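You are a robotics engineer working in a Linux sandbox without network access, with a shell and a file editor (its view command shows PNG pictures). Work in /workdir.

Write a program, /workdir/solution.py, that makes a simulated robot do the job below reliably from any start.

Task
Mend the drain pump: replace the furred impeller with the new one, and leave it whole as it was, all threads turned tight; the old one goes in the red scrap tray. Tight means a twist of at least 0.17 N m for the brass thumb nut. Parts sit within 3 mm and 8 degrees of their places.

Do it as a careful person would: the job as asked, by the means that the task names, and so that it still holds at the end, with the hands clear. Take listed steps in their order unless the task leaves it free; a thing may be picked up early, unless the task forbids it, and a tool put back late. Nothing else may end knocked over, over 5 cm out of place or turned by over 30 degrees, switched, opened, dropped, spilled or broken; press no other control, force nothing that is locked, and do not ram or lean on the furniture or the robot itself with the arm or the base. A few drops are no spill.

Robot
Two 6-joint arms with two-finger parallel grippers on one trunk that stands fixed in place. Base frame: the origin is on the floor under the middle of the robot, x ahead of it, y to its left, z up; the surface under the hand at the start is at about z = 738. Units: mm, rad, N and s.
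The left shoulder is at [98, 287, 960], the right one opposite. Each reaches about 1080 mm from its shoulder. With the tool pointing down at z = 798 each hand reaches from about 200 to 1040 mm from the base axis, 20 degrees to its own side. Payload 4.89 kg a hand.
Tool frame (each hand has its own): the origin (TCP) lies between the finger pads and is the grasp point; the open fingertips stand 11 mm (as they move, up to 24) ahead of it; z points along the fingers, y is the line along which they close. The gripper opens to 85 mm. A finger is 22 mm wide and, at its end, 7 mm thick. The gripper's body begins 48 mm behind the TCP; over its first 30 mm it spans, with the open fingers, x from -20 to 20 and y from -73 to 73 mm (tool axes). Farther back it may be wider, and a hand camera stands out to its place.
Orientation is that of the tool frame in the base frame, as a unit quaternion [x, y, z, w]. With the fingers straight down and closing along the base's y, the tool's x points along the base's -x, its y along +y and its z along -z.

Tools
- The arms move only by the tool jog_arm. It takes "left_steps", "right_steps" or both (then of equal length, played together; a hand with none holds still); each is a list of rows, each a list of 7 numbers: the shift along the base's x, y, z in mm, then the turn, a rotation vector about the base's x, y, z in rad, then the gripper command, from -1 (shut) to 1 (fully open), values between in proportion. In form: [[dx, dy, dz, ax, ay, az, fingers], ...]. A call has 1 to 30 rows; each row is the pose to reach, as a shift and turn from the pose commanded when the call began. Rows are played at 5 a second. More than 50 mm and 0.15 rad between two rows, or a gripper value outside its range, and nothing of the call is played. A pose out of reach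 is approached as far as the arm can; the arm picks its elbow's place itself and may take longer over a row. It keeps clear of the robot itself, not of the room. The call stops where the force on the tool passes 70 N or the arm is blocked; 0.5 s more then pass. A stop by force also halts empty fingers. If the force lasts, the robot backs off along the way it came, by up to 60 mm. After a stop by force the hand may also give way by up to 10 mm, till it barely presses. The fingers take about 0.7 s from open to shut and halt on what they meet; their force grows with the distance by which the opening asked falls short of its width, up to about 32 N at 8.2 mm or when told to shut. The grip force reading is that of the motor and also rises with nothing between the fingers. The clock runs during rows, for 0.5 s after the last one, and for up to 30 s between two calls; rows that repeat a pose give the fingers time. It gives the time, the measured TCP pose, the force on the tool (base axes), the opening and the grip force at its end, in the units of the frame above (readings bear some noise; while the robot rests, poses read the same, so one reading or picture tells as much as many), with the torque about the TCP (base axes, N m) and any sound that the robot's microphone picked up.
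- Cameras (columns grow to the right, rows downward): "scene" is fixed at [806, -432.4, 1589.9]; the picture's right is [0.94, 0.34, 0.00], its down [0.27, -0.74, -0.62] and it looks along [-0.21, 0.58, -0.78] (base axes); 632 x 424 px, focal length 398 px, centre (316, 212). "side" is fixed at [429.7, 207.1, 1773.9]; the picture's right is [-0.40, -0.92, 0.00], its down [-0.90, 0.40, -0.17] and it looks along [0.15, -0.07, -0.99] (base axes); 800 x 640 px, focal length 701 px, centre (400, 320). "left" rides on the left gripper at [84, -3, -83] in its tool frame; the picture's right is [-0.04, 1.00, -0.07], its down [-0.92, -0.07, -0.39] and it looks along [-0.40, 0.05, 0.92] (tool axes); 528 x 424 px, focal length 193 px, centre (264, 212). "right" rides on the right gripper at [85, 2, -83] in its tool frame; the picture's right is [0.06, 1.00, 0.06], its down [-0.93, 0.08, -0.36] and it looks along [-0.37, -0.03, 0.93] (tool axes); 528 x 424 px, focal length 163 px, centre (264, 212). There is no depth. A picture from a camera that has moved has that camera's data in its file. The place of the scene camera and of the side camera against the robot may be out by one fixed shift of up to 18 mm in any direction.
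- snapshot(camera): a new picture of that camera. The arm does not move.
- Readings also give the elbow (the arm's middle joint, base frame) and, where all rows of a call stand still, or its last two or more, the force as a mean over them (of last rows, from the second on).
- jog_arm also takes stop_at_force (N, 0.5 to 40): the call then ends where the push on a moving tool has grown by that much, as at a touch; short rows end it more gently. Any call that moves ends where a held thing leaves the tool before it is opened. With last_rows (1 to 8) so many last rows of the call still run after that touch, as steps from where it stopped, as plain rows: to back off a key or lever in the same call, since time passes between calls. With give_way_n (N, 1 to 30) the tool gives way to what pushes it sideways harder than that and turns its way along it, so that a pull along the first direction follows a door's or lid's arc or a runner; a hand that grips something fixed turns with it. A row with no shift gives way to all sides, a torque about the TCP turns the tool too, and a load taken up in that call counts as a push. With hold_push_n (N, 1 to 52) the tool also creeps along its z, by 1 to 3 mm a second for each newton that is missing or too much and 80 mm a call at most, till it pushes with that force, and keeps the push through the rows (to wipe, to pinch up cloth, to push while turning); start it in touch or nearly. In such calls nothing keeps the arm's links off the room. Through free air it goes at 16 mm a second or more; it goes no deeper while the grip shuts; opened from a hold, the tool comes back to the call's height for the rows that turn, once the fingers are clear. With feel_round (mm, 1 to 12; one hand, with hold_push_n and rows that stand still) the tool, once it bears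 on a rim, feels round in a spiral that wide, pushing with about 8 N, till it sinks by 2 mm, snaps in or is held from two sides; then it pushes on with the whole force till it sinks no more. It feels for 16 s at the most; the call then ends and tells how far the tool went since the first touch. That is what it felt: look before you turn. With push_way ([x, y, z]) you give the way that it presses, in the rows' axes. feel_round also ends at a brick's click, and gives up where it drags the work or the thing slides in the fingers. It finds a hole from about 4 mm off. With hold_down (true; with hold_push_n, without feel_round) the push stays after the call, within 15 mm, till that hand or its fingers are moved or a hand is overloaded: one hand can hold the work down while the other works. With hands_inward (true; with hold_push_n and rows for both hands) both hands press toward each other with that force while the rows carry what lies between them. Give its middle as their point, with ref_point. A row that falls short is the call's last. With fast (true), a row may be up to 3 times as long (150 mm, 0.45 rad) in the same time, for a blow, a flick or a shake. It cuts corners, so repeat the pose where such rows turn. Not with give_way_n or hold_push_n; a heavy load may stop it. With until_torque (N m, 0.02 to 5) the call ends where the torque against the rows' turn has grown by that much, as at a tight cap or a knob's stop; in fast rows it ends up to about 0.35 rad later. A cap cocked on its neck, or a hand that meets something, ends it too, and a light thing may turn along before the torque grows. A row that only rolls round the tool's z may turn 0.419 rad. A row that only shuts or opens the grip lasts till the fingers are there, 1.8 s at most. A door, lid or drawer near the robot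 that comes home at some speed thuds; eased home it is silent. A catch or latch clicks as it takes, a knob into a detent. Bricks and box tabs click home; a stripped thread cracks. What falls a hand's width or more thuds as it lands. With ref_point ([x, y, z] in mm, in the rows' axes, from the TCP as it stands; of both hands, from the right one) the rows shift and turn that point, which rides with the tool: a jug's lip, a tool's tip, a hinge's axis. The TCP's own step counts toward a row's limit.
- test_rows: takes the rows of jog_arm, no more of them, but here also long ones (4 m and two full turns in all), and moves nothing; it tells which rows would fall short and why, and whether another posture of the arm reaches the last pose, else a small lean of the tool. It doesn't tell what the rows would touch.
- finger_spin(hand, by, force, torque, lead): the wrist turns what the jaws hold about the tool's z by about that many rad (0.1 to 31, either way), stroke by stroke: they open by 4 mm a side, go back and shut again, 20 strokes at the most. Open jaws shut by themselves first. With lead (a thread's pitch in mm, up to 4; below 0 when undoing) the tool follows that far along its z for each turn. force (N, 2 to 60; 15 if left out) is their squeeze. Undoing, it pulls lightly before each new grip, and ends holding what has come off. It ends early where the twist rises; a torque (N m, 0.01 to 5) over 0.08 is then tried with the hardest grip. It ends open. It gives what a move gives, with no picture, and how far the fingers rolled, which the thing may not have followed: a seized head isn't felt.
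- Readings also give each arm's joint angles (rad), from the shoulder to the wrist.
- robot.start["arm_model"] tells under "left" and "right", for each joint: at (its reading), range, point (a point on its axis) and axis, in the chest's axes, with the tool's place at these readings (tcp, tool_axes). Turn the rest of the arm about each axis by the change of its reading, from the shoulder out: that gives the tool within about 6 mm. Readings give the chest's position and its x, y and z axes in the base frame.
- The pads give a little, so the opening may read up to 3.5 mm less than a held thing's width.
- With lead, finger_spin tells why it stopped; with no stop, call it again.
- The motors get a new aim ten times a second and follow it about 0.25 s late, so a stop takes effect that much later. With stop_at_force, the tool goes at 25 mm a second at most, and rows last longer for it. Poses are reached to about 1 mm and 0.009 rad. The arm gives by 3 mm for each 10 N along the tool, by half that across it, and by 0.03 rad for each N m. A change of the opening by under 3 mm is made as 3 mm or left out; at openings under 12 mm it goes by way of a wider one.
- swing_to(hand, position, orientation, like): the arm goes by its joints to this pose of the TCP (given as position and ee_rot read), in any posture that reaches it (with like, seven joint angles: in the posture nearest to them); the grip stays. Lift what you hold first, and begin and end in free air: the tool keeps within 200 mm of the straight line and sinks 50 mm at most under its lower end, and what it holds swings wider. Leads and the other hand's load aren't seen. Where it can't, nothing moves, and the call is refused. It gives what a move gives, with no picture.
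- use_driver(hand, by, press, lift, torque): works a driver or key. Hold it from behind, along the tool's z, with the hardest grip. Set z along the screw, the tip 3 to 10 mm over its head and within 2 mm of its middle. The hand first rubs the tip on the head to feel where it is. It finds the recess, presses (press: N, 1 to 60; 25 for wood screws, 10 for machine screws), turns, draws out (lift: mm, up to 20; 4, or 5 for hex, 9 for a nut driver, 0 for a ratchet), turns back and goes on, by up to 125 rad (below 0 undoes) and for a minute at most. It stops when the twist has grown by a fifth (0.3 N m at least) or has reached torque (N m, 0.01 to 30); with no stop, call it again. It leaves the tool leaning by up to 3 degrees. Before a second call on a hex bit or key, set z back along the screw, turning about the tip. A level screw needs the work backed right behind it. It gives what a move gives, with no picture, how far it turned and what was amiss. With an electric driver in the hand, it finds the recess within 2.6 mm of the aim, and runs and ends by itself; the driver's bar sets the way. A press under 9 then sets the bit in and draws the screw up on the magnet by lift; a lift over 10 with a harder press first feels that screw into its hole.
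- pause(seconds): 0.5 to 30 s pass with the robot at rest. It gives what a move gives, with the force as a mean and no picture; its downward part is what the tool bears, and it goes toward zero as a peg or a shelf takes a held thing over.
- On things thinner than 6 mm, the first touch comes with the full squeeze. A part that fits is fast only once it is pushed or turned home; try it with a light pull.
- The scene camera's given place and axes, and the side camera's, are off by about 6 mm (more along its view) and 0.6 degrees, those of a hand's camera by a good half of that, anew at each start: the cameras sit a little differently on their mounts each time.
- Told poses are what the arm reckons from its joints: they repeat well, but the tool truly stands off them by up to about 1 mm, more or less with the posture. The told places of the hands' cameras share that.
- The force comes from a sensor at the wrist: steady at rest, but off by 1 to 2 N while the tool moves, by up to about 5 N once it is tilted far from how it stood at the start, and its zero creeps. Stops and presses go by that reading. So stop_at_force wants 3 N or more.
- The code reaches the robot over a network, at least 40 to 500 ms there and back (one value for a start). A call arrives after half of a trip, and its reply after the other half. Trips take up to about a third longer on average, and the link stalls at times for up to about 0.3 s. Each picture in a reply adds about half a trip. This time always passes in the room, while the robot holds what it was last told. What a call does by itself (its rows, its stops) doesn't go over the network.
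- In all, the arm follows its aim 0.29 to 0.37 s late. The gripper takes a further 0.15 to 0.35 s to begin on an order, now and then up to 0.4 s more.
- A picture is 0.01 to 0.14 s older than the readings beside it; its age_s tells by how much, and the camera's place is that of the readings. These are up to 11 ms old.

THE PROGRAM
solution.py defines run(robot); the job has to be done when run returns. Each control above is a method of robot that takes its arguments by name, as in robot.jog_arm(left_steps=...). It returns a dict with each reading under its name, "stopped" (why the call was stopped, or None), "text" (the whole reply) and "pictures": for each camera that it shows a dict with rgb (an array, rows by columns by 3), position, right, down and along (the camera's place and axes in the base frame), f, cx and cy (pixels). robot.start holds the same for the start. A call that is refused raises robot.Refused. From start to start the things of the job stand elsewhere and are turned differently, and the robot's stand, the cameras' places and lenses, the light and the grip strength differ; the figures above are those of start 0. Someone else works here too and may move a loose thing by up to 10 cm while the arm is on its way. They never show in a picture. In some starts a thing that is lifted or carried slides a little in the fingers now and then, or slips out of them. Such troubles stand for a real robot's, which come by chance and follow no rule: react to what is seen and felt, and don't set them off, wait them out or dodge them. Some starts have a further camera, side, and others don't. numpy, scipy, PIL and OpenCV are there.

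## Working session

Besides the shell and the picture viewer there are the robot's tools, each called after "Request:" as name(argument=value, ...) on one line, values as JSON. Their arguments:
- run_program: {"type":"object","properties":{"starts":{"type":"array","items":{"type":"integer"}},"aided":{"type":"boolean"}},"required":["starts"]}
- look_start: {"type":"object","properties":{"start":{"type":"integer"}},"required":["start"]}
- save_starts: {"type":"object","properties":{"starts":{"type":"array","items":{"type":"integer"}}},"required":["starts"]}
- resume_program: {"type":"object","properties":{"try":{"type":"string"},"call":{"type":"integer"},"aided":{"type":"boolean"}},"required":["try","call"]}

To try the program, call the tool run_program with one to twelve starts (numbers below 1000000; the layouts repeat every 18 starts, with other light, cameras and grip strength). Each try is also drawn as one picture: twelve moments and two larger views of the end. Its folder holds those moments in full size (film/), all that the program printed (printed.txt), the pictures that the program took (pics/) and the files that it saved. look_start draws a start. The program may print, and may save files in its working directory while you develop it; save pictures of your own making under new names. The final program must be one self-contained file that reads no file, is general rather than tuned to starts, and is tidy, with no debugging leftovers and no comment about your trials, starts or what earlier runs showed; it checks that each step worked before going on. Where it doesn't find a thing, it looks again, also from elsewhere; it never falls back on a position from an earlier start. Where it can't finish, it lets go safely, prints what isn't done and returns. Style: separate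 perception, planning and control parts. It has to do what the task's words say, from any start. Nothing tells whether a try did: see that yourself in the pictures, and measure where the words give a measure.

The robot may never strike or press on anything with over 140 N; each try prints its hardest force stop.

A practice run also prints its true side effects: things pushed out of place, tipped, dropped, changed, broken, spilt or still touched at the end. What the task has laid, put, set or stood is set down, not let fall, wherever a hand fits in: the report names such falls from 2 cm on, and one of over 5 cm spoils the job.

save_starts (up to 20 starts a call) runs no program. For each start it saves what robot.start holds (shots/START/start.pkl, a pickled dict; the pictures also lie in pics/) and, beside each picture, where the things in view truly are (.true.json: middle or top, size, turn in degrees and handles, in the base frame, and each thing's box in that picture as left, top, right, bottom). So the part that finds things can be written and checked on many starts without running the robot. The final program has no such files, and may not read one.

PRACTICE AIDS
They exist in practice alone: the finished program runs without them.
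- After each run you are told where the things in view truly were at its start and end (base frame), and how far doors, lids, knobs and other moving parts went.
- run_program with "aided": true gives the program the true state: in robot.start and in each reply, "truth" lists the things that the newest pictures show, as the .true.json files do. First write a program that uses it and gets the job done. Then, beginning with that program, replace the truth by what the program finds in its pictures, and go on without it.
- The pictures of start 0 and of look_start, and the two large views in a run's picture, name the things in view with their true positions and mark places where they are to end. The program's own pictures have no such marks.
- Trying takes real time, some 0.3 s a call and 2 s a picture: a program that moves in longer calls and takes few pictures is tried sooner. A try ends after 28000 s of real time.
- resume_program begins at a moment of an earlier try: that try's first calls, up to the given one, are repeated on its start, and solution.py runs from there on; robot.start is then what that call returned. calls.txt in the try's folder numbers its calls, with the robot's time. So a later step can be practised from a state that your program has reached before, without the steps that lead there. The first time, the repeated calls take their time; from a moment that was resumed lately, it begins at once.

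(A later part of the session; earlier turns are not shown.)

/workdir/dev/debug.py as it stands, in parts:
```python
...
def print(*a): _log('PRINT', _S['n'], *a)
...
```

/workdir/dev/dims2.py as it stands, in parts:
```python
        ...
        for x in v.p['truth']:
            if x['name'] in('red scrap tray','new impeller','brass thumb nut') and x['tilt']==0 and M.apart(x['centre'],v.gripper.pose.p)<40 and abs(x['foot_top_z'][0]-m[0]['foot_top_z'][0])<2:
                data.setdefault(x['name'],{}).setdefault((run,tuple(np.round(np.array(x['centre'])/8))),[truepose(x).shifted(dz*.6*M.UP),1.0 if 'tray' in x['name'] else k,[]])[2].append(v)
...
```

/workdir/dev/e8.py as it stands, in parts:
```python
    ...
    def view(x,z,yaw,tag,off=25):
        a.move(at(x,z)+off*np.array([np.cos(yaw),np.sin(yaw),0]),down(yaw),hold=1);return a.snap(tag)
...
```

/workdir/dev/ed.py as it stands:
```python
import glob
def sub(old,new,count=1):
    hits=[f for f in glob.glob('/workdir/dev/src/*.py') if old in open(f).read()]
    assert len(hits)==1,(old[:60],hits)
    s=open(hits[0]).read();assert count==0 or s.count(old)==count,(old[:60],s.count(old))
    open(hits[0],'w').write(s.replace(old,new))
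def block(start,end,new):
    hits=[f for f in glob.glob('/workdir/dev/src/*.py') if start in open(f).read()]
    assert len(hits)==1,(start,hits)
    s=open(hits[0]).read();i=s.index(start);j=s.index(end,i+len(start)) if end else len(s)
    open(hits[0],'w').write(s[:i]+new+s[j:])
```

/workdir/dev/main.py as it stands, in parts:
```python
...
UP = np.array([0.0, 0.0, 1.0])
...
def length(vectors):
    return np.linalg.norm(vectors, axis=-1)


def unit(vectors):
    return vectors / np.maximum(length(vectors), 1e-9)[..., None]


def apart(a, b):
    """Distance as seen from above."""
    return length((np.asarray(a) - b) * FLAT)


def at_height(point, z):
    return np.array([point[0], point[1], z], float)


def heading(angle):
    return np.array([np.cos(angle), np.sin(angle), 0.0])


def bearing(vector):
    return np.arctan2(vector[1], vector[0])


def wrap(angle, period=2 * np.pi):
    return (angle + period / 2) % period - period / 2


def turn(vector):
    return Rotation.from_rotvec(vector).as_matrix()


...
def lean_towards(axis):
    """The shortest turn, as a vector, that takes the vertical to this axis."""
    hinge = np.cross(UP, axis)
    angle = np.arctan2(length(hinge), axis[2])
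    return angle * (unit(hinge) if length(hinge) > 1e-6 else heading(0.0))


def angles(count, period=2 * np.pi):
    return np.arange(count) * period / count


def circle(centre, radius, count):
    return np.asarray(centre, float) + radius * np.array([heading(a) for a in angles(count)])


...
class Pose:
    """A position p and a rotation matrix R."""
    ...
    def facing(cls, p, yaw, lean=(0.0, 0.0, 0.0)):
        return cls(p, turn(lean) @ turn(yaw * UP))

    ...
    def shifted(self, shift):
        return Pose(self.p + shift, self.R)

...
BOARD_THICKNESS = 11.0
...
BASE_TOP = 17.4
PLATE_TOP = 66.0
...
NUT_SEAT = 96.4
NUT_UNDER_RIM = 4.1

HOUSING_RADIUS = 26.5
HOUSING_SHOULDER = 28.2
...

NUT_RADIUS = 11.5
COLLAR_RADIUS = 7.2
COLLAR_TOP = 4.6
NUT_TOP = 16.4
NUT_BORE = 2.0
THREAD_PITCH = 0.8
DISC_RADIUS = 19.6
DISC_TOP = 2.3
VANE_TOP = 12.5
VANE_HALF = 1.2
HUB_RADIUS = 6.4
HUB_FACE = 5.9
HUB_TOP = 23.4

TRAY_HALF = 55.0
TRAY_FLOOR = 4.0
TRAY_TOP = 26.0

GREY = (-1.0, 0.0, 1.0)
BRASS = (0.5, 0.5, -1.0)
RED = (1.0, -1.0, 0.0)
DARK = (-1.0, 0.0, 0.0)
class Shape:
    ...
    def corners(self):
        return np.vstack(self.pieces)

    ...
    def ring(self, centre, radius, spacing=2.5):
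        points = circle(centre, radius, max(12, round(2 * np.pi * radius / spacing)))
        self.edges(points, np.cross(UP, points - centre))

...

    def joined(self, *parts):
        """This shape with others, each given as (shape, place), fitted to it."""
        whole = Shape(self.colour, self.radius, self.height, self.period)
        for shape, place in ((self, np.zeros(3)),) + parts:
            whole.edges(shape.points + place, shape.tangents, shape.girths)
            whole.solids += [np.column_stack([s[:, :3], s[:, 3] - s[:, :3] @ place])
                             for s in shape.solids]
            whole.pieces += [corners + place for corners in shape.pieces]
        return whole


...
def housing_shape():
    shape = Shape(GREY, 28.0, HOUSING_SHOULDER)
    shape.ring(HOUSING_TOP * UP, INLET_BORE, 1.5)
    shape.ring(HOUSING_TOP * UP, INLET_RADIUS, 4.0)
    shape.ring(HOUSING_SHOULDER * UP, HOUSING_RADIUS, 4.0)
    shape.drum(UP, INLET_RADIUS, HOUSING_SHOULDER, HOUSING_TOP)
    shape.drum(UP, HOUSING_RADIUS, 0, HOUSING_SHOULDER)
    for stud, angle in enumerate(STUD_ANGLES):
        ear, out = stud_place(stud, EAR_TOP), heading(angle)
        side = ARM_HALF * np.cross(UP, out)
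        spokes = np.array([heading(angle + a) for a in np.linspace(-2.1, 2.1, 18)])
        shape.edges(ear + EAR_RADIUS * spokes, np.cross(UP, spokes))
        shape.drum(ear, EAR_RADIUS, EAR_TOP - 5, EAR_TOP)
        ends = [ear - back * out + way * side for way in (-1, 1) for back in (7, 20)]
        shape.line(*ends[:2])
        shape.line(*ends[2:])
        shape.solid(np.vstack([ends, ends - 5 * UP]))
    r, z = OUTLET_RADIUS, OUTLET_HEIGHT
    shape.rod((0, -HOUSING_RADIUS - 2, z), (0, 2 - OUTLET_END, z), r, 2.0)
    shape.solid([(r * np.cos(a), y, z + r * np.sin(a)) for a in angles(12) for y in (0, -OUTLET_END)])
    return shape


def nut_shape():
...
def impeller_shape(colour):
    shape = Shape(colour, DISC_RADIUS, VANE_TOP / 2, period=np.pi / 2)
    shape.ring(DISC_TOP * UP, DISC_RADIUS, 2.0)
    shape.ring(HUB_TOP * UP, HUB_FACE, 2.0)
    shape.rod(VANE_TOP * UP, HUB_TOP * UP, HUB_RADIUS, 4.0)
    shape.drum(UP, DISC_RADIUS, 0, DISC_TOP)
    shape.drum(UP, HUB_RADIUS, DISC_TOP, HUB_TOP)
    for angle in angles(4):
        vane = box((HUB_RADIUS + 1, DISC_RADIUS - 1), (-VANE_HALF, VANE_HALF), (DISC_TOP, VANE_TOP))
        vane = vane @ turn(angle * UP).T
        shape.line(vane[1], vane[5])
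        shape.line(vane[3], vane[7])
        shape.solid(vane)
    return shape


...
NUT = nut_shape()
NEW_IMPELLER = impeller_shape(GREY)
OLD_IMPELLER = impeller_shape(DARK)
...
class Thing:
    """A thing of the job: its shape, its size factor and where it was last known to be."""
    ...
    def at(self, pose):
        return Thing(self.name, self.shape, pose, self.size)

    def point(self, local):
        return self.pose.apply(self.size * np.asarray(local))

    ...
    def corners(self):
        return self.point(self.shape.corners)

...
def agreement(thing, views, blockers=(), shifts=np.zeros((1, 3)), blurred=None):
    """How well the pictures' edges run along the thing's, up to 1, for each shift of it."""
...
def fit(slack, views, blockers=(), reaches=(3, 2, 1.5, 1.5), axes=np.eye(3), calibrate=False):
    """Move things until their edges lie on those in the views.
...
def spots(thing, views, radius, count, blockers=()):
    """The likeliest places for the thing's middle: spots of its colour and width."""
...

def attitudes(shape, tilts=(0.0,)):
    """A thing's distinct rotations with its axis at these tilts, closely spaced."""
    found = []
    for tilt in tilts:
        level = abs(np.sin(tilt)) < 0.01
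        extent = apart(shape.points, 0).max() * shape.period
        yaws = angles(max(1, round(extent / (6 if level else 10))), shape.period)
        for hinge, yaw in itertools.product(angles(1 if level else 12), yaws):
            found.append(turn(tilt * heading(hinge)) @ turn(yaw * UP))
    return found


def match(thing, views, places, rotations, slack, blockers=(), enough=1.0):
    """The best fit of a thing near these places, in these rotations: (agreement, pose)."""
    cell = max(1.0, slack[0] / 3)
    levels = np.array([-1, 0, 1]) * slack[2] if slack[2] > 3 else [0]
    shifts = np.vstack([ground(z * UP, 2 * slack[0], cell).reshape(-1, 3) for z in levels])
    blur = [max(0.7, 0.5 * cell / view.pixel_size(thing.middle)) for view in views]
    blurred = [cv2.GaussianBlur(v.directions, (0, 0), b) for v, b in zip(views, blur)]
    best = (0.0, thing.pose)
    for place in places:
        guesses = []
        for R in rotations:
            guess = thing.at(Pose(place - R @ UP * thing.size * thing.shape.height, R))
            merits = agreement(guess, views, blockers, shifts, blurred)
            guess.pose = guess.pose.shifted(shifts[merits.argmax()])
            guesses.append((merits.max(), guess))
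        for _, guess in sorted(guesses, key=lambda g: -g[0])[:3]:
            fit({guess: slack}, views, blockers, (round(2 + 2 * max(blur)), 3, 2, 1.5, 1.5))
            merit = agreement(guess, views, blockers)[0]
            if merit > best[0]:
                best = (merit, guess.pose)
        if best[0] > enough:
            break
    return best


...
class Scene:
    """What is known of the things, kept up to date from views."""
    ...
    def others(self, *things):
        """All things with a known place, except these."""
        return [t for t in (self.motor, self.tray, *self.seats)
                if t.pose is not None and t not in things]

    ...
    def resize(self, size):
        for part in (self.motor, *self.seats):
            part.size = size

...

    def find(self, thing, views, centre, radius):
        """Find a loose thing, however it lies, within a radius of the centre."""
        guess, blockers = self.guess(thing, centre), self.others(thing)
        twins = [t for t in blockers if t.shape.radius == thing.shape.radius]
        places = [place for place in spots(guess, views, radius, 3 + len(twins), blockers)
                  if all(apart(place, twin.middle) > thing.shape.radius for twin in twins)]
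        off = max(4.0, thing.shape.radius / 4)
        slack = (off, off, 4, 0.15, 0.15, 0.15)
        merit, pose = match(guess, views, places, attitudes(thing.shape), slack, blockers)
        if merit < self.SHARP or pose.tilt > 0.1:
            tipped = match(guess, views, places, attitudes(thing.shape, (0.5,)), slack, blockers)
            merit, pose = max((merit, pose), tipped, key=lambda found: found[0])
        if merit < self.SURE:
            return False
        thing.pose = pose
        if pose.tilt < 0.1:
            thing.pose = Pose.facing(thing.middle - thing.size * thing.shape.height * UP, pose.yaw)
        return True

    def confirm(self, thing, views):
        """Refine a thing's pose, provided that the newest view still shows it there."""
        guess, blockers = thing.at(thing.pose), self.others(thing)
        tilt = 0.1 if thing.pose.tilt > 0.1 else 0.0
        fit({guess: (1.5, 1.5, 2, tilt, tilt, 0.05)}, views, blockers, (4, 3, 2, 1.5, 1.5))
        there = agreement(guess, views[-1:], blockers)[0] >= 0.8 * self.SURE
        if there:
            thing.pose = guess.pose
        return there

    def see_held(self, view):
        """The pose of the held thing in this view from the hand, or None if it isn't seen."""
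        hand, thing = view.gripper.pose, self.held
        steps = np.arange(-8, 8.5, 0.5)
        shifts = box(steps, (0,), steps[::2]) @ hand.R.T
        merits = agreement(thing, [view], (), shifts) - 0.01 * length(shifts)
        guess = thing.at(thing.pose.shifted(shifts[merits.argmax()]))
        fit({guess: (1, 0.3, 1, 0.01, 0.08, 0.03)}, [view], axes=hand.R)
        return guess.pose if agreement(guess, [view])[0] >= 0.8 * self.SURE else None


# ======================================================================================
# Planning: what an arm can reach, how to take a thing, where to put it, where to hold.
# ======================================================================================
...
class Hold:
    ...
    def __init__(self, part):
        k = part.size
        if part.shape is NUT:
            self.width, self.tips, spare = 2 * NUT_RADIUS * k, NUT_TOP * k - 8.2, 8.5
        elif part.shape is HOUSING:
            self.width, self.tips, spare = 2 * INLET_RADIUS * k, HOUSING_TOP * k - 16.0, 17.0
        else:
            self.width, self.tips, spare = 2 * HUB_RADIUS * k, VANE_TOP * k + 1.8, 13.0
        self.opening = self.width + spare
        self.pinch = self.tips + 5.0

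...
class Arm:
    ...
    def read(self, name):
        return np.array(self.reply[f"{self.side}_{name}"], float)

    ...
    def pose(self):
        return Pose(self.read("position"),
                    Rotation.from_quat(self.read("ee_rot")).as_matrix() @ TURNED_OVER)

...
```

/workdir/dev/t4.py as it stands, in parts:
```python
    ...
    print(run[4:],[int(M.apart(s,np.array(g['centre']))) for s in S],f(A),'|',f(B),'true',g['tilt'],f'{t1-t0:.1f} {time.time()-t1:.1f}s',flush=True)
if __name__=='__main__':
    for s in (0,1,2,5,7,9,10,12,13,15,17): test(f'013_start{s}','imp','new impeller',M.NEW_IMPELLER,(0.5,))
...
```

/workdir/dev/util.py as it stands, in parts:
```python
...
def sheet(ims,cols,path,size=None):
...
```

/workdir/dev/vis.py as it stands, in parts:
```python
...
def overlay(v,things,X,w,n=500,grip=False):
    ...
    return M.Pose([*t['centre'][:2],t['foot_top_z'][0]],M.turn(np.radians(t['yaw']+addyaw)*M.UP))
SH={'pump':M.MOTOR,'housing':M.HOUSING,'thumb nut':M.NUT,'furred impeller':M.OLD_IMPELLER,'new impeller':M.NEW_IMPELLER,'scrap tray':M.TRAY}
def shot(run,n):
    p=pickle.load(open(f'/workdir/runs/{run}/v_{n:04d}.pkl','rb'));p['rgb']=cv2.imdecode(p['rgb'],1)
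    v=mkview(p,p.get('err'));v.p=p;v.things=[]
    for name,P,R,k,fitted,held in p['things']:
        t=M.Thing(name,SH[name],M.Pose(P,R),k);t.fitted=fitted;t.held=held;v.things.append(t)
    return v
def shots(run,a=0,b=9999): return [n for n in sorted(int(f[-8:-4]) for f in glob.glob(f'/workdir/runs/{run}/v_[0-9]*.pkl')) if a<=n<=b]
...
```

View /workdir/dev/a.png

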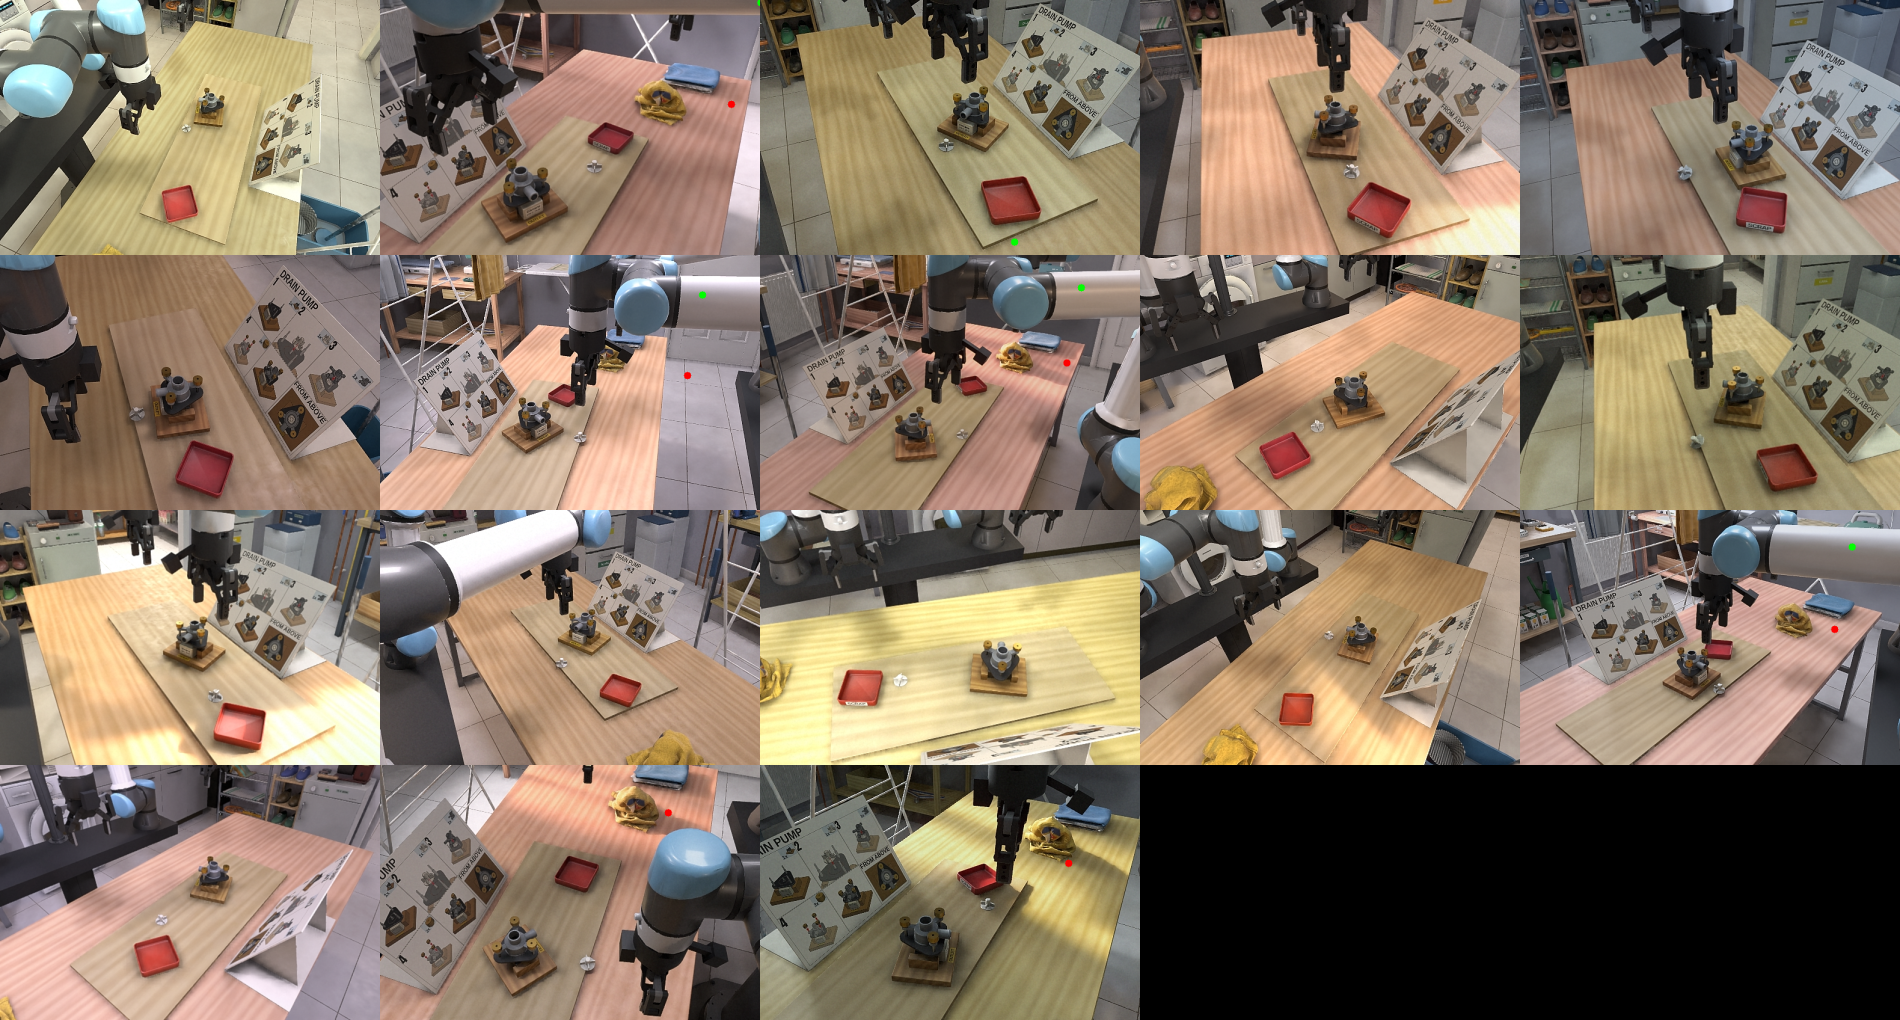

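```bash
cd /workdir/dev; cp -r src src_019; cat > e.py <<'E'
from ed import *
sub("NUT_TOP = 16.4\nNUT_BORE = 2.0","NUT_TOP = 16.7\nNUT_BORE = 2.4")
sub("VANE_HALF = 1.2","VANE_HALF = 1.45")
sub("HUB_FACE = 5.9","HUB_FACE = 5.4")
sub("TRAY_HALF = 55.0","TRAY_HALF = 54.5")
sub("TRAY_TOP = 26.0","TRAY_TOP = 24.0")
E
python3 e.py; cat > t.py <<'E'
from vis import *
import re
NM={'housing':'pump housing','thumb nut':'brass thumb nut'}
np.set_printoptions(precision=1)
for run in ['019_start5','019_start9','019_start10','019_start8','019_start16']:
  for n in map(int,re.findall(r'SEE (\d+) see_held',open(f'../runs/{run}/log.txt').read())):
    v=shot(run,n);t=[x for x in v.things if x.held][0]
    g=min([x for x in v.p['truth'] if x['name']==NM.get(t.name,t.name)],key=lambda x:M.length(np.array(x['centre'])-t.middle))
    if g['tilt']>10: continue
    e=lambda p:p.p-[*g['centre'][:2],g['foot_top_z'][0]]
    sc=M.Scene();sc.held=t;r=sc.see_held(v)
    a0,a1=M.agreement(t,[v])[0],M.agreement(t.at(r),[v])[0]
    if a1-a0>.1 or M.length(r.p-t.pose.p)>1.5: print(run[-2:],n,t.name[-7:],'%.2f %.2f'%(a0,a1),e(t.pose),e(r),'%.1f'%M.length(r.p-t.pose.p))
E
python3 t.py
```

```text
t5 94 umb nut 0.52 0.71 [ 0.4 -0.7 -0.5] [-2.2  1.3 -3.9] 4.7
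t5 239 umb nut 0.59 0.71 [-0.4 -0.1  0.9] [-1.6  1.1 -2.8] 4.0
t5 262 umb nut 0.43 0.85 [-1.6 -1.7  1.1] [ 0.9 -0.7  0.6] 2.6
t5 380 mpeller 0.61 0.67 [-0.5 -0.5  0.6] [-1.7  0.4  1.7] 1.8
t5 488 umb nut 0.42 0.73 [ 0.5 -1.2  0.3] [-3.7  1.7 -4.8] 7.2
t5 578 umb nut 0.56 0.71 [ 0.1 -0.6 -0.9] [-2.9  1.7 -5.2] 5.7
t9 95 umb nut 0.67 0.73 [ 0.6 -0.3 -0.7] [-1.   0.6 -3. ] 2.9
t9 161 umb nut 0.50 0.68 [-0.2 -0.3 -0.6] [-3.1  1.3 -3.8] 4.6
t9 217 umb nut 0.45 0.70 [ 0.2 -0.6 -0.5] [-3.   1.8 -4.4] 5.6
t9 395 housing 0.48 0.77 [ 0.2 -0.6 -0.1] [ 1.2 -0.7  0.4] 1.2
t9 436 umb nut 0.37 0.82 [-0.7  0.3  3.8] [-0.3  0.1  0. ] 3.8
t9 466 umb nut 0.61 0.71 [ 0.1 -0.5 -0.8] [-1.1  0.1 -2.2] 1.9
t9 505 umb nut 0.76 0.78 [ 0.3 -0.4  0.1] [ 1.4 -0.4 -1.5] 1.9
t9 512 umb nut 0.66 0.72 [-1.  -0.7 -0.7] [-2.5  0.5 -3.1] 3.1
t9 541 umb nut 0.54 0.68 [ 0.4 -0.1 -0.5] [-1.7  0.9 -3.1] 3.5
t9 569 umb nut 0.54 0.67 [ 0.2 -0.9 -0.5] [-2.5  0.9 -3.6] 4.5
10 140 umb nut 0.60 0.74 [ 0.6 -0.2 -0.9] [-0.9  0.9 -2.5] 2.5
10 191 umb nut 0.70 0.75 [ 0.3  0.2 -0. ] [-1.2  1.6 -2.4] 3.2
10 215 housing 0.75 0.76 [ 0.   0.3 -0.8] [ 1.5 -0.2 -1.4] 1.7
10 265 mpeller 0.67 0.72 [ 0.5 -0.2 -0.5] [1.  1.4 0.6] 2.0
10 295 mpeller 0.46 0.55 [ 0.1 -0.6 -1. ] [-1.3  0.5 -0.3] 1.9
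10 302 mpeller 0.46 0.55 [ 0.6 -0.6 -0.7] [-0.5  0.4 -0.4] 1.5
10 381 umb nut 0.71 0.80 [ 0.6  0.  -0.9] [ 1.4  1.8 -2.7] 2.6
10 388 umb nut 0.75 0.80 [-0.3 -0.3 -1.2] [-1.6  0.7 -2.8] 2.3
10 441 umb nut 0.61 0.75 [-0.  -0.2 -0.9] [ 1.8 -3.4 -5.2] 5.7
10 448 umb nut 0.82 0.83 [ 0.3  0.8 -2. ] [-0.8  1.8 -3.3] 2.0
10 473 umb nut 0.73 0.80 [-0.1 -0.1 -0.6] [ 2.8 -0.1 -2.9] 3.7
10 480 umb nut 0.20 0.78 [ 0.6 -0.7 -2.5] [-1.8  1.5 -3.9] 3.5
10 526 umb nut 0.73 0.77 [-0.4  0.6 -0.9] [-1.   1.2 -2.2] 1.5
t8 180 umb nut 0.60 0.63 [-0.6  0.7 -0.5] [-1.   0.9 -1.9] 1.5
t8 310 mpeller 0.60 0.63 [ 0.4 -0.6 -0.5] [-1.1 -0.2  1.5] 2.6
t8 430 umb nut 0.39 0.66 [ 1.  -0.1 -1.2] [-1.2  1.4 -3.6] 3.6
t8 453 umb nut 0.51 0.66 [-0.9  0.8 -1. ] [-2.8  2.  -4.4] 4.1
t8 479 umb nut 0.76 0.78 [-0.   0.3  0.4] [ 1.4  0.2 -0.9] 2.0
t8 486 umb nut 0.67 0.70 [0.1 0.6 0.8] [-0.7  1.  -0.7] 1.8
t8 518 umb nut 0.58 0.63 [ 0.8  0.4 -0.2] [-0.3  1.  -1.8] 2.0
16 89 umb nut 0.57 0.70 [-0.4 -0.6  1.7] [-0.2 -0.5  0. ] 1.7
16 140 umb nut 0.67 0.76 [ 0.4 -0.4  1.7] [-1.6  0.9 -2.7] 5.0
16 186 umb nut 0.58 0.74 [ 1.2 -1.7  1.7] [-1.5  0.3 -1.7] 4.7
16 384 umb nut 0.62 0.73 [ 0.3 -0.6  2. ] [-2.1  0.7 -1.4] 4.4
16 422 umb nut 0.55 0.66 [ 0.2 -1.1  0.5] [-1.6 -0.  -1.8] 3.0
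16 450 umb nut 0.68 0.70 [ 0.1 -0.9  2. ] [-0.8 -0.4  0.4] 2.0
```

```bash
cd /workdir/dev; cat > t.py <<'E'
from vis import *
ims=[]
for run,n in [('019_start5',488),('019_start9',217),('019_start10',441),('019_start8',430),('019_start9',436)]:
    v=shot(run,n);t=[x for x in v.things if x.held][0]
    g=min([x for x in v.p['truth'] if 'nut' in x['name']],key=lambda x:M.length(np.array(x['centre'])-t.middle))
    print(t.size,g['size'],g['foot_top_z'],v.p['opening'])
    ims.append(overlay(v,[],t.middle,24,380))
    ims.append(overlay(v,[t],t.middle,24,380))
sheet(ims[::2]+ims[1::2],5,'a.png')
E
python3 t.py
```

```text
1.040962025765036 [24.0, 24.0, 17.0] [871.0, 889.0] 22.3
1.0270519556920918 [24.0, 24.0, 17.0] [878.0, 895.0] 22.0
1.001288528420055 [23.0, 23.0, 17.0] [782.0, 799.0] 23.1
1.041961871337223 [24.0, 24.0, 17.0] [872.0, 889.0] 22.4
1.0270519556920918 [24.0, 24.0, 17.0] [778.0, 796.0] 23.2
```

View /workdir/dev/a.png

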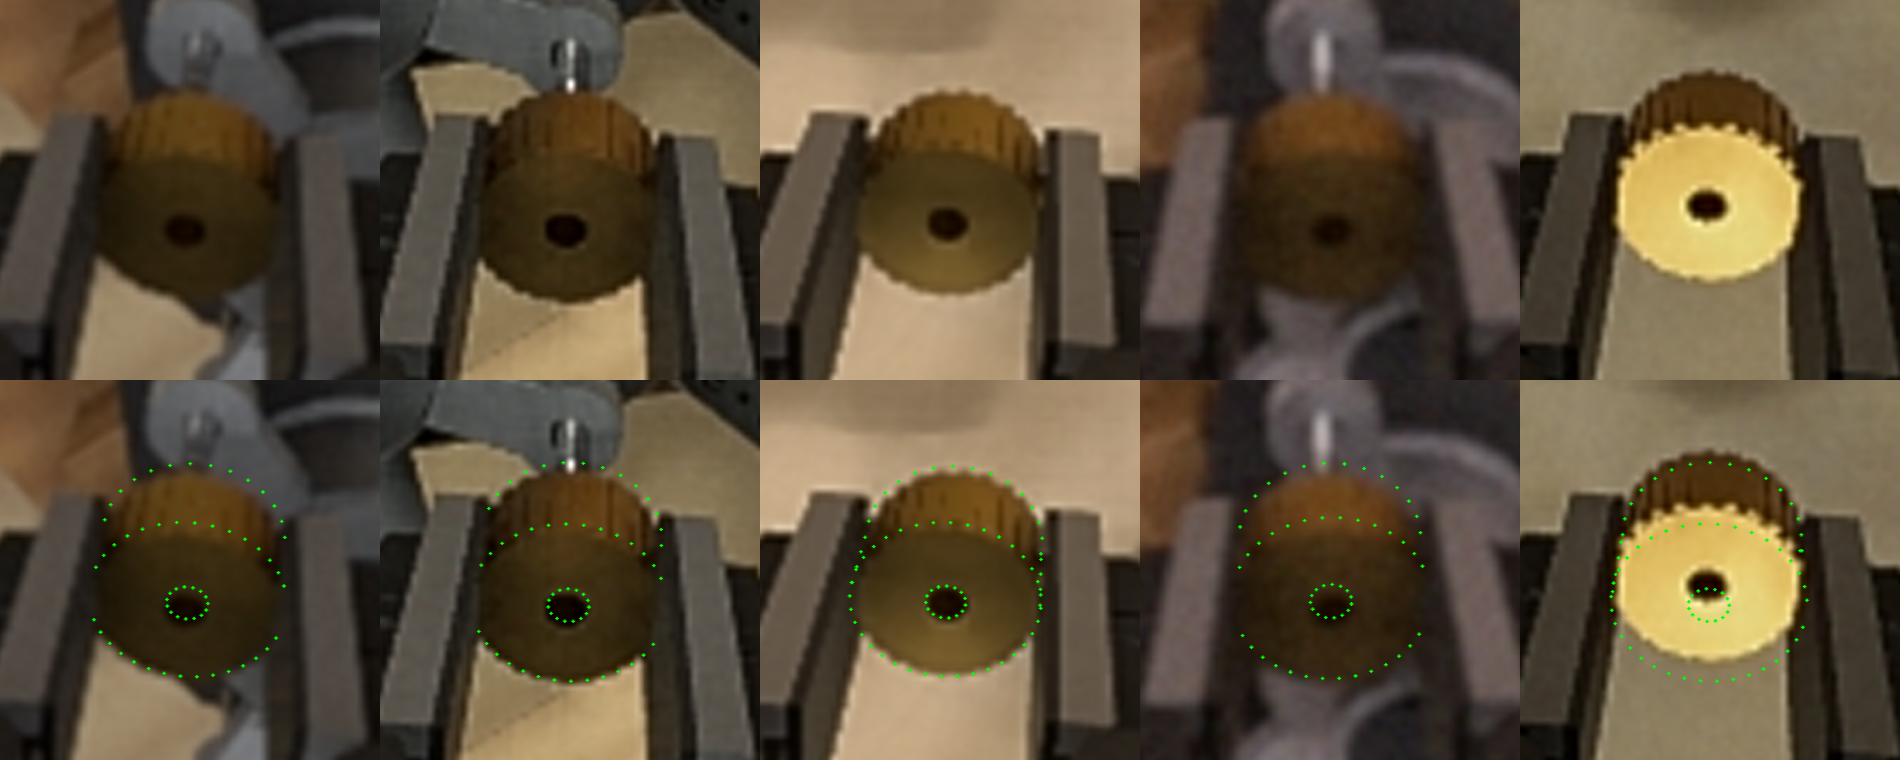

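```bash
cd /workdir/dev; cat > e.py <<'E'
from ed import *
sub("NUT_RADIUS = 11.5\n","NUT_WIDTH = 23.0\nNUT_RADIUS = 11.1\n")
sub("2 * NUT_RADIUS * k, NUT_TOP","NUT_WIDTH * k, NUT_TOP")
block("    def see_held(self, view):",None,'''    def see_held(self, view):
        """The pose of the held thing in this view from the hand, or None if it isn't seen.

        One view can't tell a slide across the pads from one along them; it takes the latter.
        """
        hand, thing = view.gripper.pose, self.held
        shifts = np.outer(np.arange(-12, 8.5, 0.5), hand.R @ UP)
        merits = agreement(thing, [view], (), shifts) - 0.01 * length(shifts)
        guess = thing.at(thing.pose.shifted(shifts[merits.argmax()]))
        fit({guess: (0, 0.3, 1, 0.01, 0.08, 0.03)}, [view], axes=hand.R)
        return guess.pose if agreement(guess, [view])[0] >= 0.8 * self.SURE else None

''')
E
python3 e.py; cat > t.py <<'E'
from vis import *
import re
NM={'housing':'pump housing','thumb nut':'brass thumb nut'}
np.set_printoptions(precision=1)
D=[]
for run in ['019_start5','019_start9','019_start10','019_start8','019_start16']:
  for n in map(int,re.findall(r'SEE (\d+) see_held',open(f'../runs/{run}/log.txt').read())):
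    v=shot(run,n);t=[x for x in v.things if x.held][0]
    g=min([x for x in v.p['truth'] if x['name']==NM.get(t.name,t.name)],key=lambda x:M.length(np.array(x['centre'])-t.middle))
    if g['tilt']>10: continue
    e=lambda p:p.p-[*g['centre'][:2],g['foot_top_z'][0]]
    sc=M.Scene();sc.held=t;r=sc.see_held(v)
    a0,a1=M.agreement(t,[v])[0],M.agreement(t.at(r),[v])[0]
    d=M.length(t.at(r).middle-t.middle);dl=M.length(r.lean-t.pose.lean)
    if 'nut' in t.name: D.append((v,t))
    if d>1.5 or dl>.06 or 'hous' in t.name: print(run[-2:],n,t.name[-7:],'%.2f %.2f'%(a0,a1),e(t.pose),e(r),'%.1f %.2f'%(d,dl),*([np.degrees(M.wrap(np.array([t.pose.yaw,r.yaw])-np.radians(g['yaw'])))] if 'hous' in t.name else []))
for R in (10.7,10.9,11.1,11.3):
  for B in (2.0,2.2,2.4):
    M.NUT_RADIUS=R;M.NUT_BORE=B;S=M.nut_shape();a=[]
    for v,t in D[::2]:
        sc.held=M.Thing('n',S,t.pose,t.size);r=sc.see_held(v);a.append(M.agreement(sc.held.at(r),[v])[0] if r else 0)
    print(R,B,'%.3f'%np.mean(a),end=' | ')
  print()
E
python3 t.py
```

```text
t5 262 umb nut 0.42 0.84 [-1.6 -1.7  1.1] [-1.1 -0.9  3.3] 2.3 0.04
t5 289 umb nut 0.84 0.85 [ 0.1 -0.5  0.2] [-0.1 -1.4  0.2] 0.2 0.08
t5 313 housing 0.70 0.71 [-0.7 -0.1 -0.1] [-0.6 -0.6  0.1] 0.4 0.01 [-0.1  0.3]
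t5 343 mpeller 0.65 0.72 [ 0.1 -1.   0. ] [-0.3 -1.  -1.5] 1.5 0.02
t5 380 mpeller 0.61 0.62 [-0.5 -0.5  0.6] [-0.6 -0.6 -1. ] 1.6 0.00
t5 429 housing 0.84 0.84 [-0.3 -0.3 -0.6] [-0.2 -0.4 -0.5] 0.2 0.00 [-0.2 -0.2]
t5 436 housing 0.75 0.74 [-0.3 -0.1 -0.6] [-0.3 -0.4 -0.4] 0.2 0.01 [-0.4 -0.7]
t5 505 umb nut 0.72 0.77 [ 1.6  0.4 -1.9] [ 2.8  1.4 -2.5] 0.5 0.14
t9 241 housing 0.73 0.75 [-0.8 -0.5 -0.3] [-0.6 -0.4 -0.7] 0.4 0.01 [-0.3 -0.3]
t9 388 housing 0.82 0.83 [ 0.  -0.5 -1.4] [ 0.2 -0.7 -1.4] 0.2 0.01 [-0.   0.2]
t9 395 housing 0.48 0.76 [ 0.2 -0.6 -0.1] [ 1.1 -0.7  0.5] 0.6 0.03 [-3.1  0.2]
t9 436 umb nut 0.41 0.85 [-0.7  0.3  3.8] [-0.2  0.2  0.6] 3.2 0.04
10 215 housing 0.75 0.76 [ 0.   0.3 -0.8] [ 0.1  0.4 -0.5] 0.3 0.00 [-0.1  0.3]
10 295 mpeller 0.46 0.47 [ 0.1 -0.6 -1. ] [-0.2 -0.2 -1.5] 0.5 0.07
10 302 mpeller 0.46 0.48 [ 0.6 -0.6 -0.7] [ 0.8 -0.7 -2.7] 1.9 0.03
10 333 housing 0.87 0.85 [ 0.7 -0.3 -1.5] [ 1.2 -0.2 -1.4] 0.1 0.02 [-0.3 -0.1]
10 340 housing 0.73 0.73 [ 0.7 -0.8 -0.8] [ 0.7 -0.6 -0.6] 0.3 0.00 [0.2 0.4]
10 480 umb nut 0.22 0.78 [ 0.6 -0.7 -2.5] [ 0.8 -0.9  0.1] 2.6 0.03
10 519 umb nut 0.81 0.82 [ 0.5 -0.3 -0.8] [ 1.1 -0.3 -0.8] 0.1 0.06
t8 204 housing 0.71 0.73 [-0.3  0.5  0. ] [-0.4  0.4 -0.8] 0.8 0.00 [-0.3 -0.3]
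t8 348 housing 0.74 0.74 [ 0.3  0.  -0.4] [ 0.4  0.2 -0.3] 0.2 0.00 [-0.4 -0.5]
t8 355 housing 0.76 0.76 [ 0.1 -0.6 -0.6] [ 0.1 -0.6 -0.5] 0.0 0.00 [-0.5 -0.5]
t8 423 umb nut 0.81 0.86 [-0.5  0.4  0.2] [0.4 0.5 1. ] 0.8 0.07
t8 430 umb nut 0.43 0.63 [ 1.  -0.1 -1.2] [ 1.3 -0.3  0.3] 1.5 0.04
t8 447 umb nut 0.68 0.71 [ 1.5  0.4 -1.4] [ 2.4  1.2 -3. ] 1.6 0.11
t8 453 umb nut 0.57 0.65 [-0.9  0.8 -1. ] [-0.3  0.4 -0.7] 0.3 0.07
t8 479 umb nut 0.81 0.82 [-0.   0.3  0.4] [ 0.7  0.1 -0.1] 0.5 0.07
t8 511 umb nut 0.82 0.83 [ 0.4  0.5 -0.1] [1.4 0.5 0. ] 0.1 0.09
16 210 housing 0.78 0.81 [-0.1 -0.2  2.3] [ 0.1 -0.3  1.7] 0.6 0.01 [-0.3 -0.1]
16 329 housing 0.80 0.81 [ 0.2 -1.3  1.1] [ 0.5 -1.   1.2] 0.3 0.01 [-0.2 -0.1]
16 336 housing 0.79 0.79 [ 0.  -0.4  1.9] [ 0.1 -0.5  1.9] 0.2 0.00 [0.3 0.5]
16 377 umb nut 0.81 0.84 [-0.1 -0.8  1.2] [ 0.7 -1.   2. ] 0.7 0.07
10.7 2.0 0.762 | 10.7 2.2 0.764 | 10.7 2.4 0.764 | 
10.9 2.0 0.760 | 10.9 2.2 0.765 | 10.9 2.4 0.766 | 
11.1 2.0 0.748 | 11.1 2.2 0.753 | 11.1 2.4 0.755 | 
11.3 2.0 0.731 | 11.3 2.2 0.737 | 11.3 2.4 0.739 | 
```

```bash
cd /workdir/dev; cat > e.py <<'E'
from ed import *
sub("NUT_RADIUS = 11.1","NUT_RADIUS = 10.9")
sub("NUT_BORE = 2.4","NUT_BORE = 2.3")
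sub("GREY = (-1.0, 0.0, 1.0)\n","GREY = (-1.0, 0.0, 1.0)\nWHITE = (-0.5, 0.0, 1.0)\n")
sub("impeller_shape(GREY)","impeller_shape(WHITE)")
sub("    shape.ring(DISC_TOP * UP, DISC_RADIUS, 2.0)\n","    shape.ring(0 * UP, DISC_RADIUS, 4.0)\n    shape.ring(DISC_TOP * UP, DISC_RADIUS, 2.0)\n")
sub("    shape.ring(HOUSING_SHOULDER * UP, HOUSING_RADIUS, 4.0)\n","    shape.ring(HOUSING_SHOULDER * UP, HOUSING_RADIUS, 4.0)\n    shape.ring(0 * UP, HOUSING_RADIUS, 4.0)\n")
sub('''    def joined(self, *parts):''','''    def rests(self):
        """The directions in the shape that may point up as it stands, leans or lies."""
        planes, centre = ConvexHull(self.corners).equations, self.height * UP
        normals, offsets = planes[:, :3], planes[:, 3]
        feet = centre - (normals @ centre + offsets)[:, None] * normals
        stable = (feet @ normals.T + offsets).max(axis=1) < 0.01
        ups = []
        for up in (UP, *unit(circle(UP, 0.55, 12)), *-normals[stable]):
            way = wrap(bearing(up), self.period) if self.period else 0.0
            up = apart(up, 0) * heading(way) + up[2] * UP
            if all(length(up - other) > 0.2 for other in ups):
                ups.append(up)
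        return ups

    def joined(self, *parts):''')
block("def attitudes(shape","def match(",'''def attitudes(shape, up=UP):
    """A thing's distinct rotations, closely spaced, in which this direction points up."""
    period = shape.period if apart(up, 0) < 0.01 else 2 * np.pi
    count = max(1, round(period * apart(shape.points, 0).max() / 6))
    return [turn(yaw * UP) @ turn(-lean_towards(up)) for yaw in angles(count, period)]


''')
block("    def find(self, thing, views, centre, radius):","    def confirm(",'''    def places_like(self, thing, views, centre, radius, rise=0.0):
        """Spots that could be the thing, standing at this height over the board."""
        guess, blockers = thing.at(Pose(at_height(centre, self.floor + rise))), self.others(thing)
        places = spots(guess, views, radius, 6, blockers)
        return [place for place in places if self.is_vacant(place, thing)][:4]

    def is_vacant(self, place, thing):
        """True unless a look-alike of the thing is known to be there."""
        return all(length(place - other.middle) > 1.3 * thing.shape.radius
                   for other in self.others(thing) if other.shape.radius == thing.shape.radius)

    def try_places(self, thing, views, places, up=UP):
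        """The thing as it best fits each place with this side up: (agreement, thing there)."""
        off, fits = max(4.0, thing.shape.radius / 4), []
        for place in places:
            merit, pose = match(self.guess(thing, place), views, [place], attitudes(thing.shape, up),
                                (off, off, 5, 0.15, 0.15, 0.15), self.others(thing))
            if self.is_vacant(thing.at(pose).middle, thing):
                fits.append((merit, thing.at(pose)))
        return fits

    def sightings(self, thing, views, centre, radius):
        """Where something like the thing shows from afar, the likeliest place first."""
        fits = self.try_places(thing, views, self.places_like(thing, views, centre, radius, -4))
        return [seen.middle for merit, seen in sorted(fits, key=lambda f: -f[0]) if merit > self.LIKELY]

    def doubt(self, thing):
        """What speaks against a pose: that the thing isn't upright, or rests on nothing."""
        levels = self.floor + np.array([-BOARD_THICKNESS, 0, *(self.motor.size * PUMP_LEDGES)])
        return 0.05 * (thing.pose.tilt > 0.2) + 0.04 * np.clip(abs(thing.lowest - levels).min() - 1, 0, 4)

    def find(self, thing, views, centre, radius):
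        """Find a loose thing, however it lies, within a radius of the centre."""
        searches, best, found = [(centre, radius, -4)], 0.0, None
        if thing is not self.tray and apart(centre, self.motor.pose.p) < radius:
            searches += [(self.motor.pose.p, 100, rise) for rise in self.motor.size * PUMP_LEDGES]
        places = [place for search in searches for place in self.places_like(thing, views, *search)]
        for up in [UP] if thing is self.tray else thing.shape.rests():
            for merit, seen in self.try_places(thing, views, places, up):
                if merit >= self.SURE and merit - self.doubt(seen) > best:
                    best, found = merit - self.doubt(seen), seen
            if best > self.SHARP and self.doubt(found) < 0.04:
                break
        if found:
            upright = Pose.facing(found.middle - thing.size * thing.shape.height * UP, found.pose.yaw)
            thing.pose = upright if found.pose.tilt < 0.15 else found.pose
        return found is not None

''')
sub("NUT_UNDER_RIM = 4.1\n","NUT_UNDER_RIM = 4.1\nPUMP_LEDGES = np.array([BASE_TOP, PLATE_TOP, NUT_SEAT + 5])\n")
sub('''        return guess.pose if agreement(guess, [view])[0] >= 0.8 * self.SURE else None
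''','''        before, after = agreement(thing, [view])[0], agreement(guess, [view])[0]
        if max(before, after) < 0.8 * self.SURE:
            return None
        return guess.pose if after > before + 0.15 else thing.pose
''')
E
python3 e.py; cat > tf.py <<'E'
from vis import *
import re,time
NM={'housing':'pump housing','thumb nut':'brass thumb nut','scrap tray':'red scrap tray'}
np.set_printoptions(precision=1)
def scene_of(v):
    sc=M.Scene();sc.fitted=[];pool=[sc.motor,sc.tray,*sc.seats]
    for x in v.things:
        t=next(y for y in pool if y.name==x.name);pool.remove(t);t.pose,t.size=x.pose,x.size
        if x.fitted: sc.fitted.append(t)
        if x.held: t.pose=None
    sc.resize(sc.motor.size);return sc
def err(t,v):
    c=[x for x in v.p['truth'] if x['name']==NM.get(t.name,t.name)]
    if not c: return 'unseen'
    g=min(c,key=lambda x:M.length(np.array(x['centre'])-t.middle));C=t.corners
    mid=t.point((t.shape.corners.min(0)+t.shape.corners.max(0))/2*[0,0,1])
    return f"{np.array([*(mid[:2]-g['centre'][:2]),C[:,2].min()-g['foot_top_z'][0]])} {np.degrees(t.pose.tilt):.0f}/{g['tilt']}"
def finds(run):
    log=open(f'../runs/{run}/log.txt').read()
    for n,ok,name,pos in re.findall(r'SEE (\d+) find \S+ (\w+) \S+ ([a-z ]+) (?:\(array\()?\[([^]]*)\]',log):
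        ns=shots(run,0,int(n))[-2:];vs=[shot(run,k) for k in ns];sc=scene_of(vs[-1])
        pos=np.array(pos.replace(',',' ').split(),float)
        t=min([x for x in (sc.tray,*sc.seats) if x.name==name and x not in sc.fitted],key=lambda x:0 if x.pose is None else M.apart(x.pose.p,pos))
        yield int(n),ok,sc,t,vs
if __name__=='__main__':
  for s in (M.NUT,M.NEW_IMPELLER,M.HOUSING): print([round(np.degrees(np.arccos(np.clip(u[2],-1,1)))) for u in s.rests()])
  for run in sys.argv[1:]:
    for n,ok,sc,t,vs in finds(run):
        t0=time.time();r=sc.find(t,vs,vs[-1].gripper.pose.p,160)
        print(run[-2:],n,t.name[-9:],ok[0],r,'%.1fs'%(time.time()-t0),*(['%.2f'%M.agreement(t,vs,sc.others(t))[0],'%.2f'%sc.doubt(t),err(t,vs[-1])] if r else []))
E
python3 tf.py 019_start5
```

```text
[0, 29, 52, 90, 180]
[0, 29, 29, 29, 138, 94, 94, 126, 126, 180]
[0, 29, 29, 29, 29, 29, 29, 29, 29, 29, 29, 29, 29, 145, 81, 78, 81, 78, 129, 129, 145, 43, 50, 90, 144, 90, 180, 144, 43, 147, 147, 50]
t5 33 crap tray T True 0.5s 0.92 0.03 [-1.4 -1.4 -1.7] 0/0
t5 41  impeller T True 2.2s 0.70 0.00 [-0.6 -0.7  0.4] 0/0
t5 163 thumb nut T True 1.5s 0.85 0.00 [-0.  -0.7  0.4] 0/0
t5 167 thumb nut T False 2.3s
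t5 250 thumb nut T True 0.6s 0.87 0.00 [0.9 0.1 0.2] 0/0
t5 254 thumb nut T True 0.6s 0.87 0.00 [-0.4 -0.3  0.2] 0/0
t5 277 thumb nut T True 0.7s 0.90 0.00 [-0.3 -0.3  0.9] 0/0
t5 281 thumb nut T True 0.6s 0.86 0.00 [ 0.5 -0.6 -0.8] 0/0
t5 351 crap tray T True 0.6s 0.77 0.02 [-1.2 -0.9 -1.5] 0/0
t5 361 crap tray T True 0.5s 0.92 0.04 [-1.1 -1.  -1.9] 0/0
t5 361  impeller T True 1.3s 0.67 0.01 [ 0.2  0.3 -2.6] 0/0
t5 365  impeller T True 2.2s 0.68 0.00 [-0.3 -0.5  0.3] 0/0
t5 421 housing T True 3.3s 0.80 0.00 [-0.1 -0.3  0. ] 0/0
t5 469 thumb nut T True 0.6s 0.85 0.00 [ 1.3 -0.3 -1. ] 9/0
t5 473 thumb nut T True 0.7s 0.86 0.00 [-0.6  0.2  0.3] 0/0
t5 529 thumb nut T True 0.6s 0.87 0.00 [ 0.6 -0.1 -0.4] 0/0
t5 559 thumb nut T True 0.7s 0.83 0.00 [ 1.2 -0.1 -0.6] 0/0
t5 563 thumb nut T True 0.8s 0.87 0.01 [ 0.6 -0.1 -1.1] 0/0
t5 591 thumb nut T True 2.8s 0.77 0.05 [ 0.2 -0.6  0. ] 178/180
t5 595 thumb nut T True 2.9s 0.80 0.05 [ 0.2 -0.6 -0.2] 178/180
t5 624 thumb nut T True 8.7s 0.74 0.21 [-29.  -44.9 -92.6] 73/180
t5 628 thumb nut F True 2.8s 0.46 0.05 [ 180.7   55.8 -103.9] 59/0
t5 639 thumb nut T True 2.7s 0.78 0.07 [-0.3 -0.3  5.6] 47/47
t5 682 thumb nut T True 2.9s 0.59 0.15 [2.9 1.9 0.6] 48/90
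t5 686 thumb nut T True 9.4s 0.61 0.06 [ 39.2 -25.   -0.5] 99/0
t5 710 thumb nut T True 3.0s 0.57 0.10 [1.1 2.2 0.7] 10/90
t5 714 thumb nut T True 8.8s 0.60 0.05 [ 39.1 -25.   -0. ] 99/0
t5 738 thumb nut T True 2.9s 0.56 0.06 [-0.1  2.3  1.6] 10/90
t5 742 thumb nut T True 8.8s 0.57 0.06 [ 44.2 -24.4   1.8] 99/0
t5 766 thumb nut T True 2.5s 0.61 0.13 [-1.1  1.5  1.1] 28/90
```

```bash
cd /workdir/dev; cat > t.py <<'E'
from tf import *
ims=[]
for n,ok,sc,t,vs in finds('019_start5'):
    if n not in (167,624,628,682,686): continue
    print(n,vs[-1].gripper.pose.p,t.pose.p,[(x['centre'],x['tilt']) for x in vs[-1].p['truth'] if 'nut' in x['name']],[x.pose.p for x in sc.nuts if x is not t])
    r=sc.find(t,vs,vs[-1].gripper.pose.p,160)
    ims.append([overlay(v,[t],t.middle,35,300) for v in vs])
sheet([i[0] for i in ims]+[i[1] for i in ims],5,'a.png')
E
python3 t.py
```

```text
167 [685.7 277.2 905.9] [685.3 277.5 745. ] [([684.0, 278.0, 755.0], 0), ([685.0, 128.0, 861.0], 0), ([693.0, 44.0, 856.0], 0)] [array([685.4, 277.3, 746.6]), array([692.3,  44.1, 847.7])]
624 [728.9 235.4 906.8] [728.3 235.6 746.2] [([763.0, 92.0, 860.0], 0), ([412.0, 264.0, 745.0], 47), ([687.0, 128.0, 860.0], 180)] [array([762.9,  91. , 849.9]), array([687. , 127.1, 846. ])]
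628 [871.1 180.9 906.5] [870.9 181.3 753.7] [([763.0, 92.0, 860.0], 0), ([412.0, 264.0, 745.0], 47), ([687.0, 128.0, 860.0], 180)] [array([762.9,  91. , 849.9]), array([687. , 127.1, 846. ])]
682 [686.  275.3 906.2] [685.2 276.5 755.7] [([763.0, 92.0, 860.0], 0), ([690.0, 275.0, 757.0], 90), ([687.0, 128.0, 860.0], 180)] [array([762.4,  91.6, 850.7]), array([686.9, 127. , 846.7])]
686 [651.1 163.4 906.2] [650.8 163.9 743.8] [([763.0, 92.0, 860.0], 0), ([690.0, 275.0, 757.0], 90), ([687.0, 128.0, 860.0], 180)] [array([762.4,  91.6, 850.7]), array([686.9, 127. , 846.7])]
```

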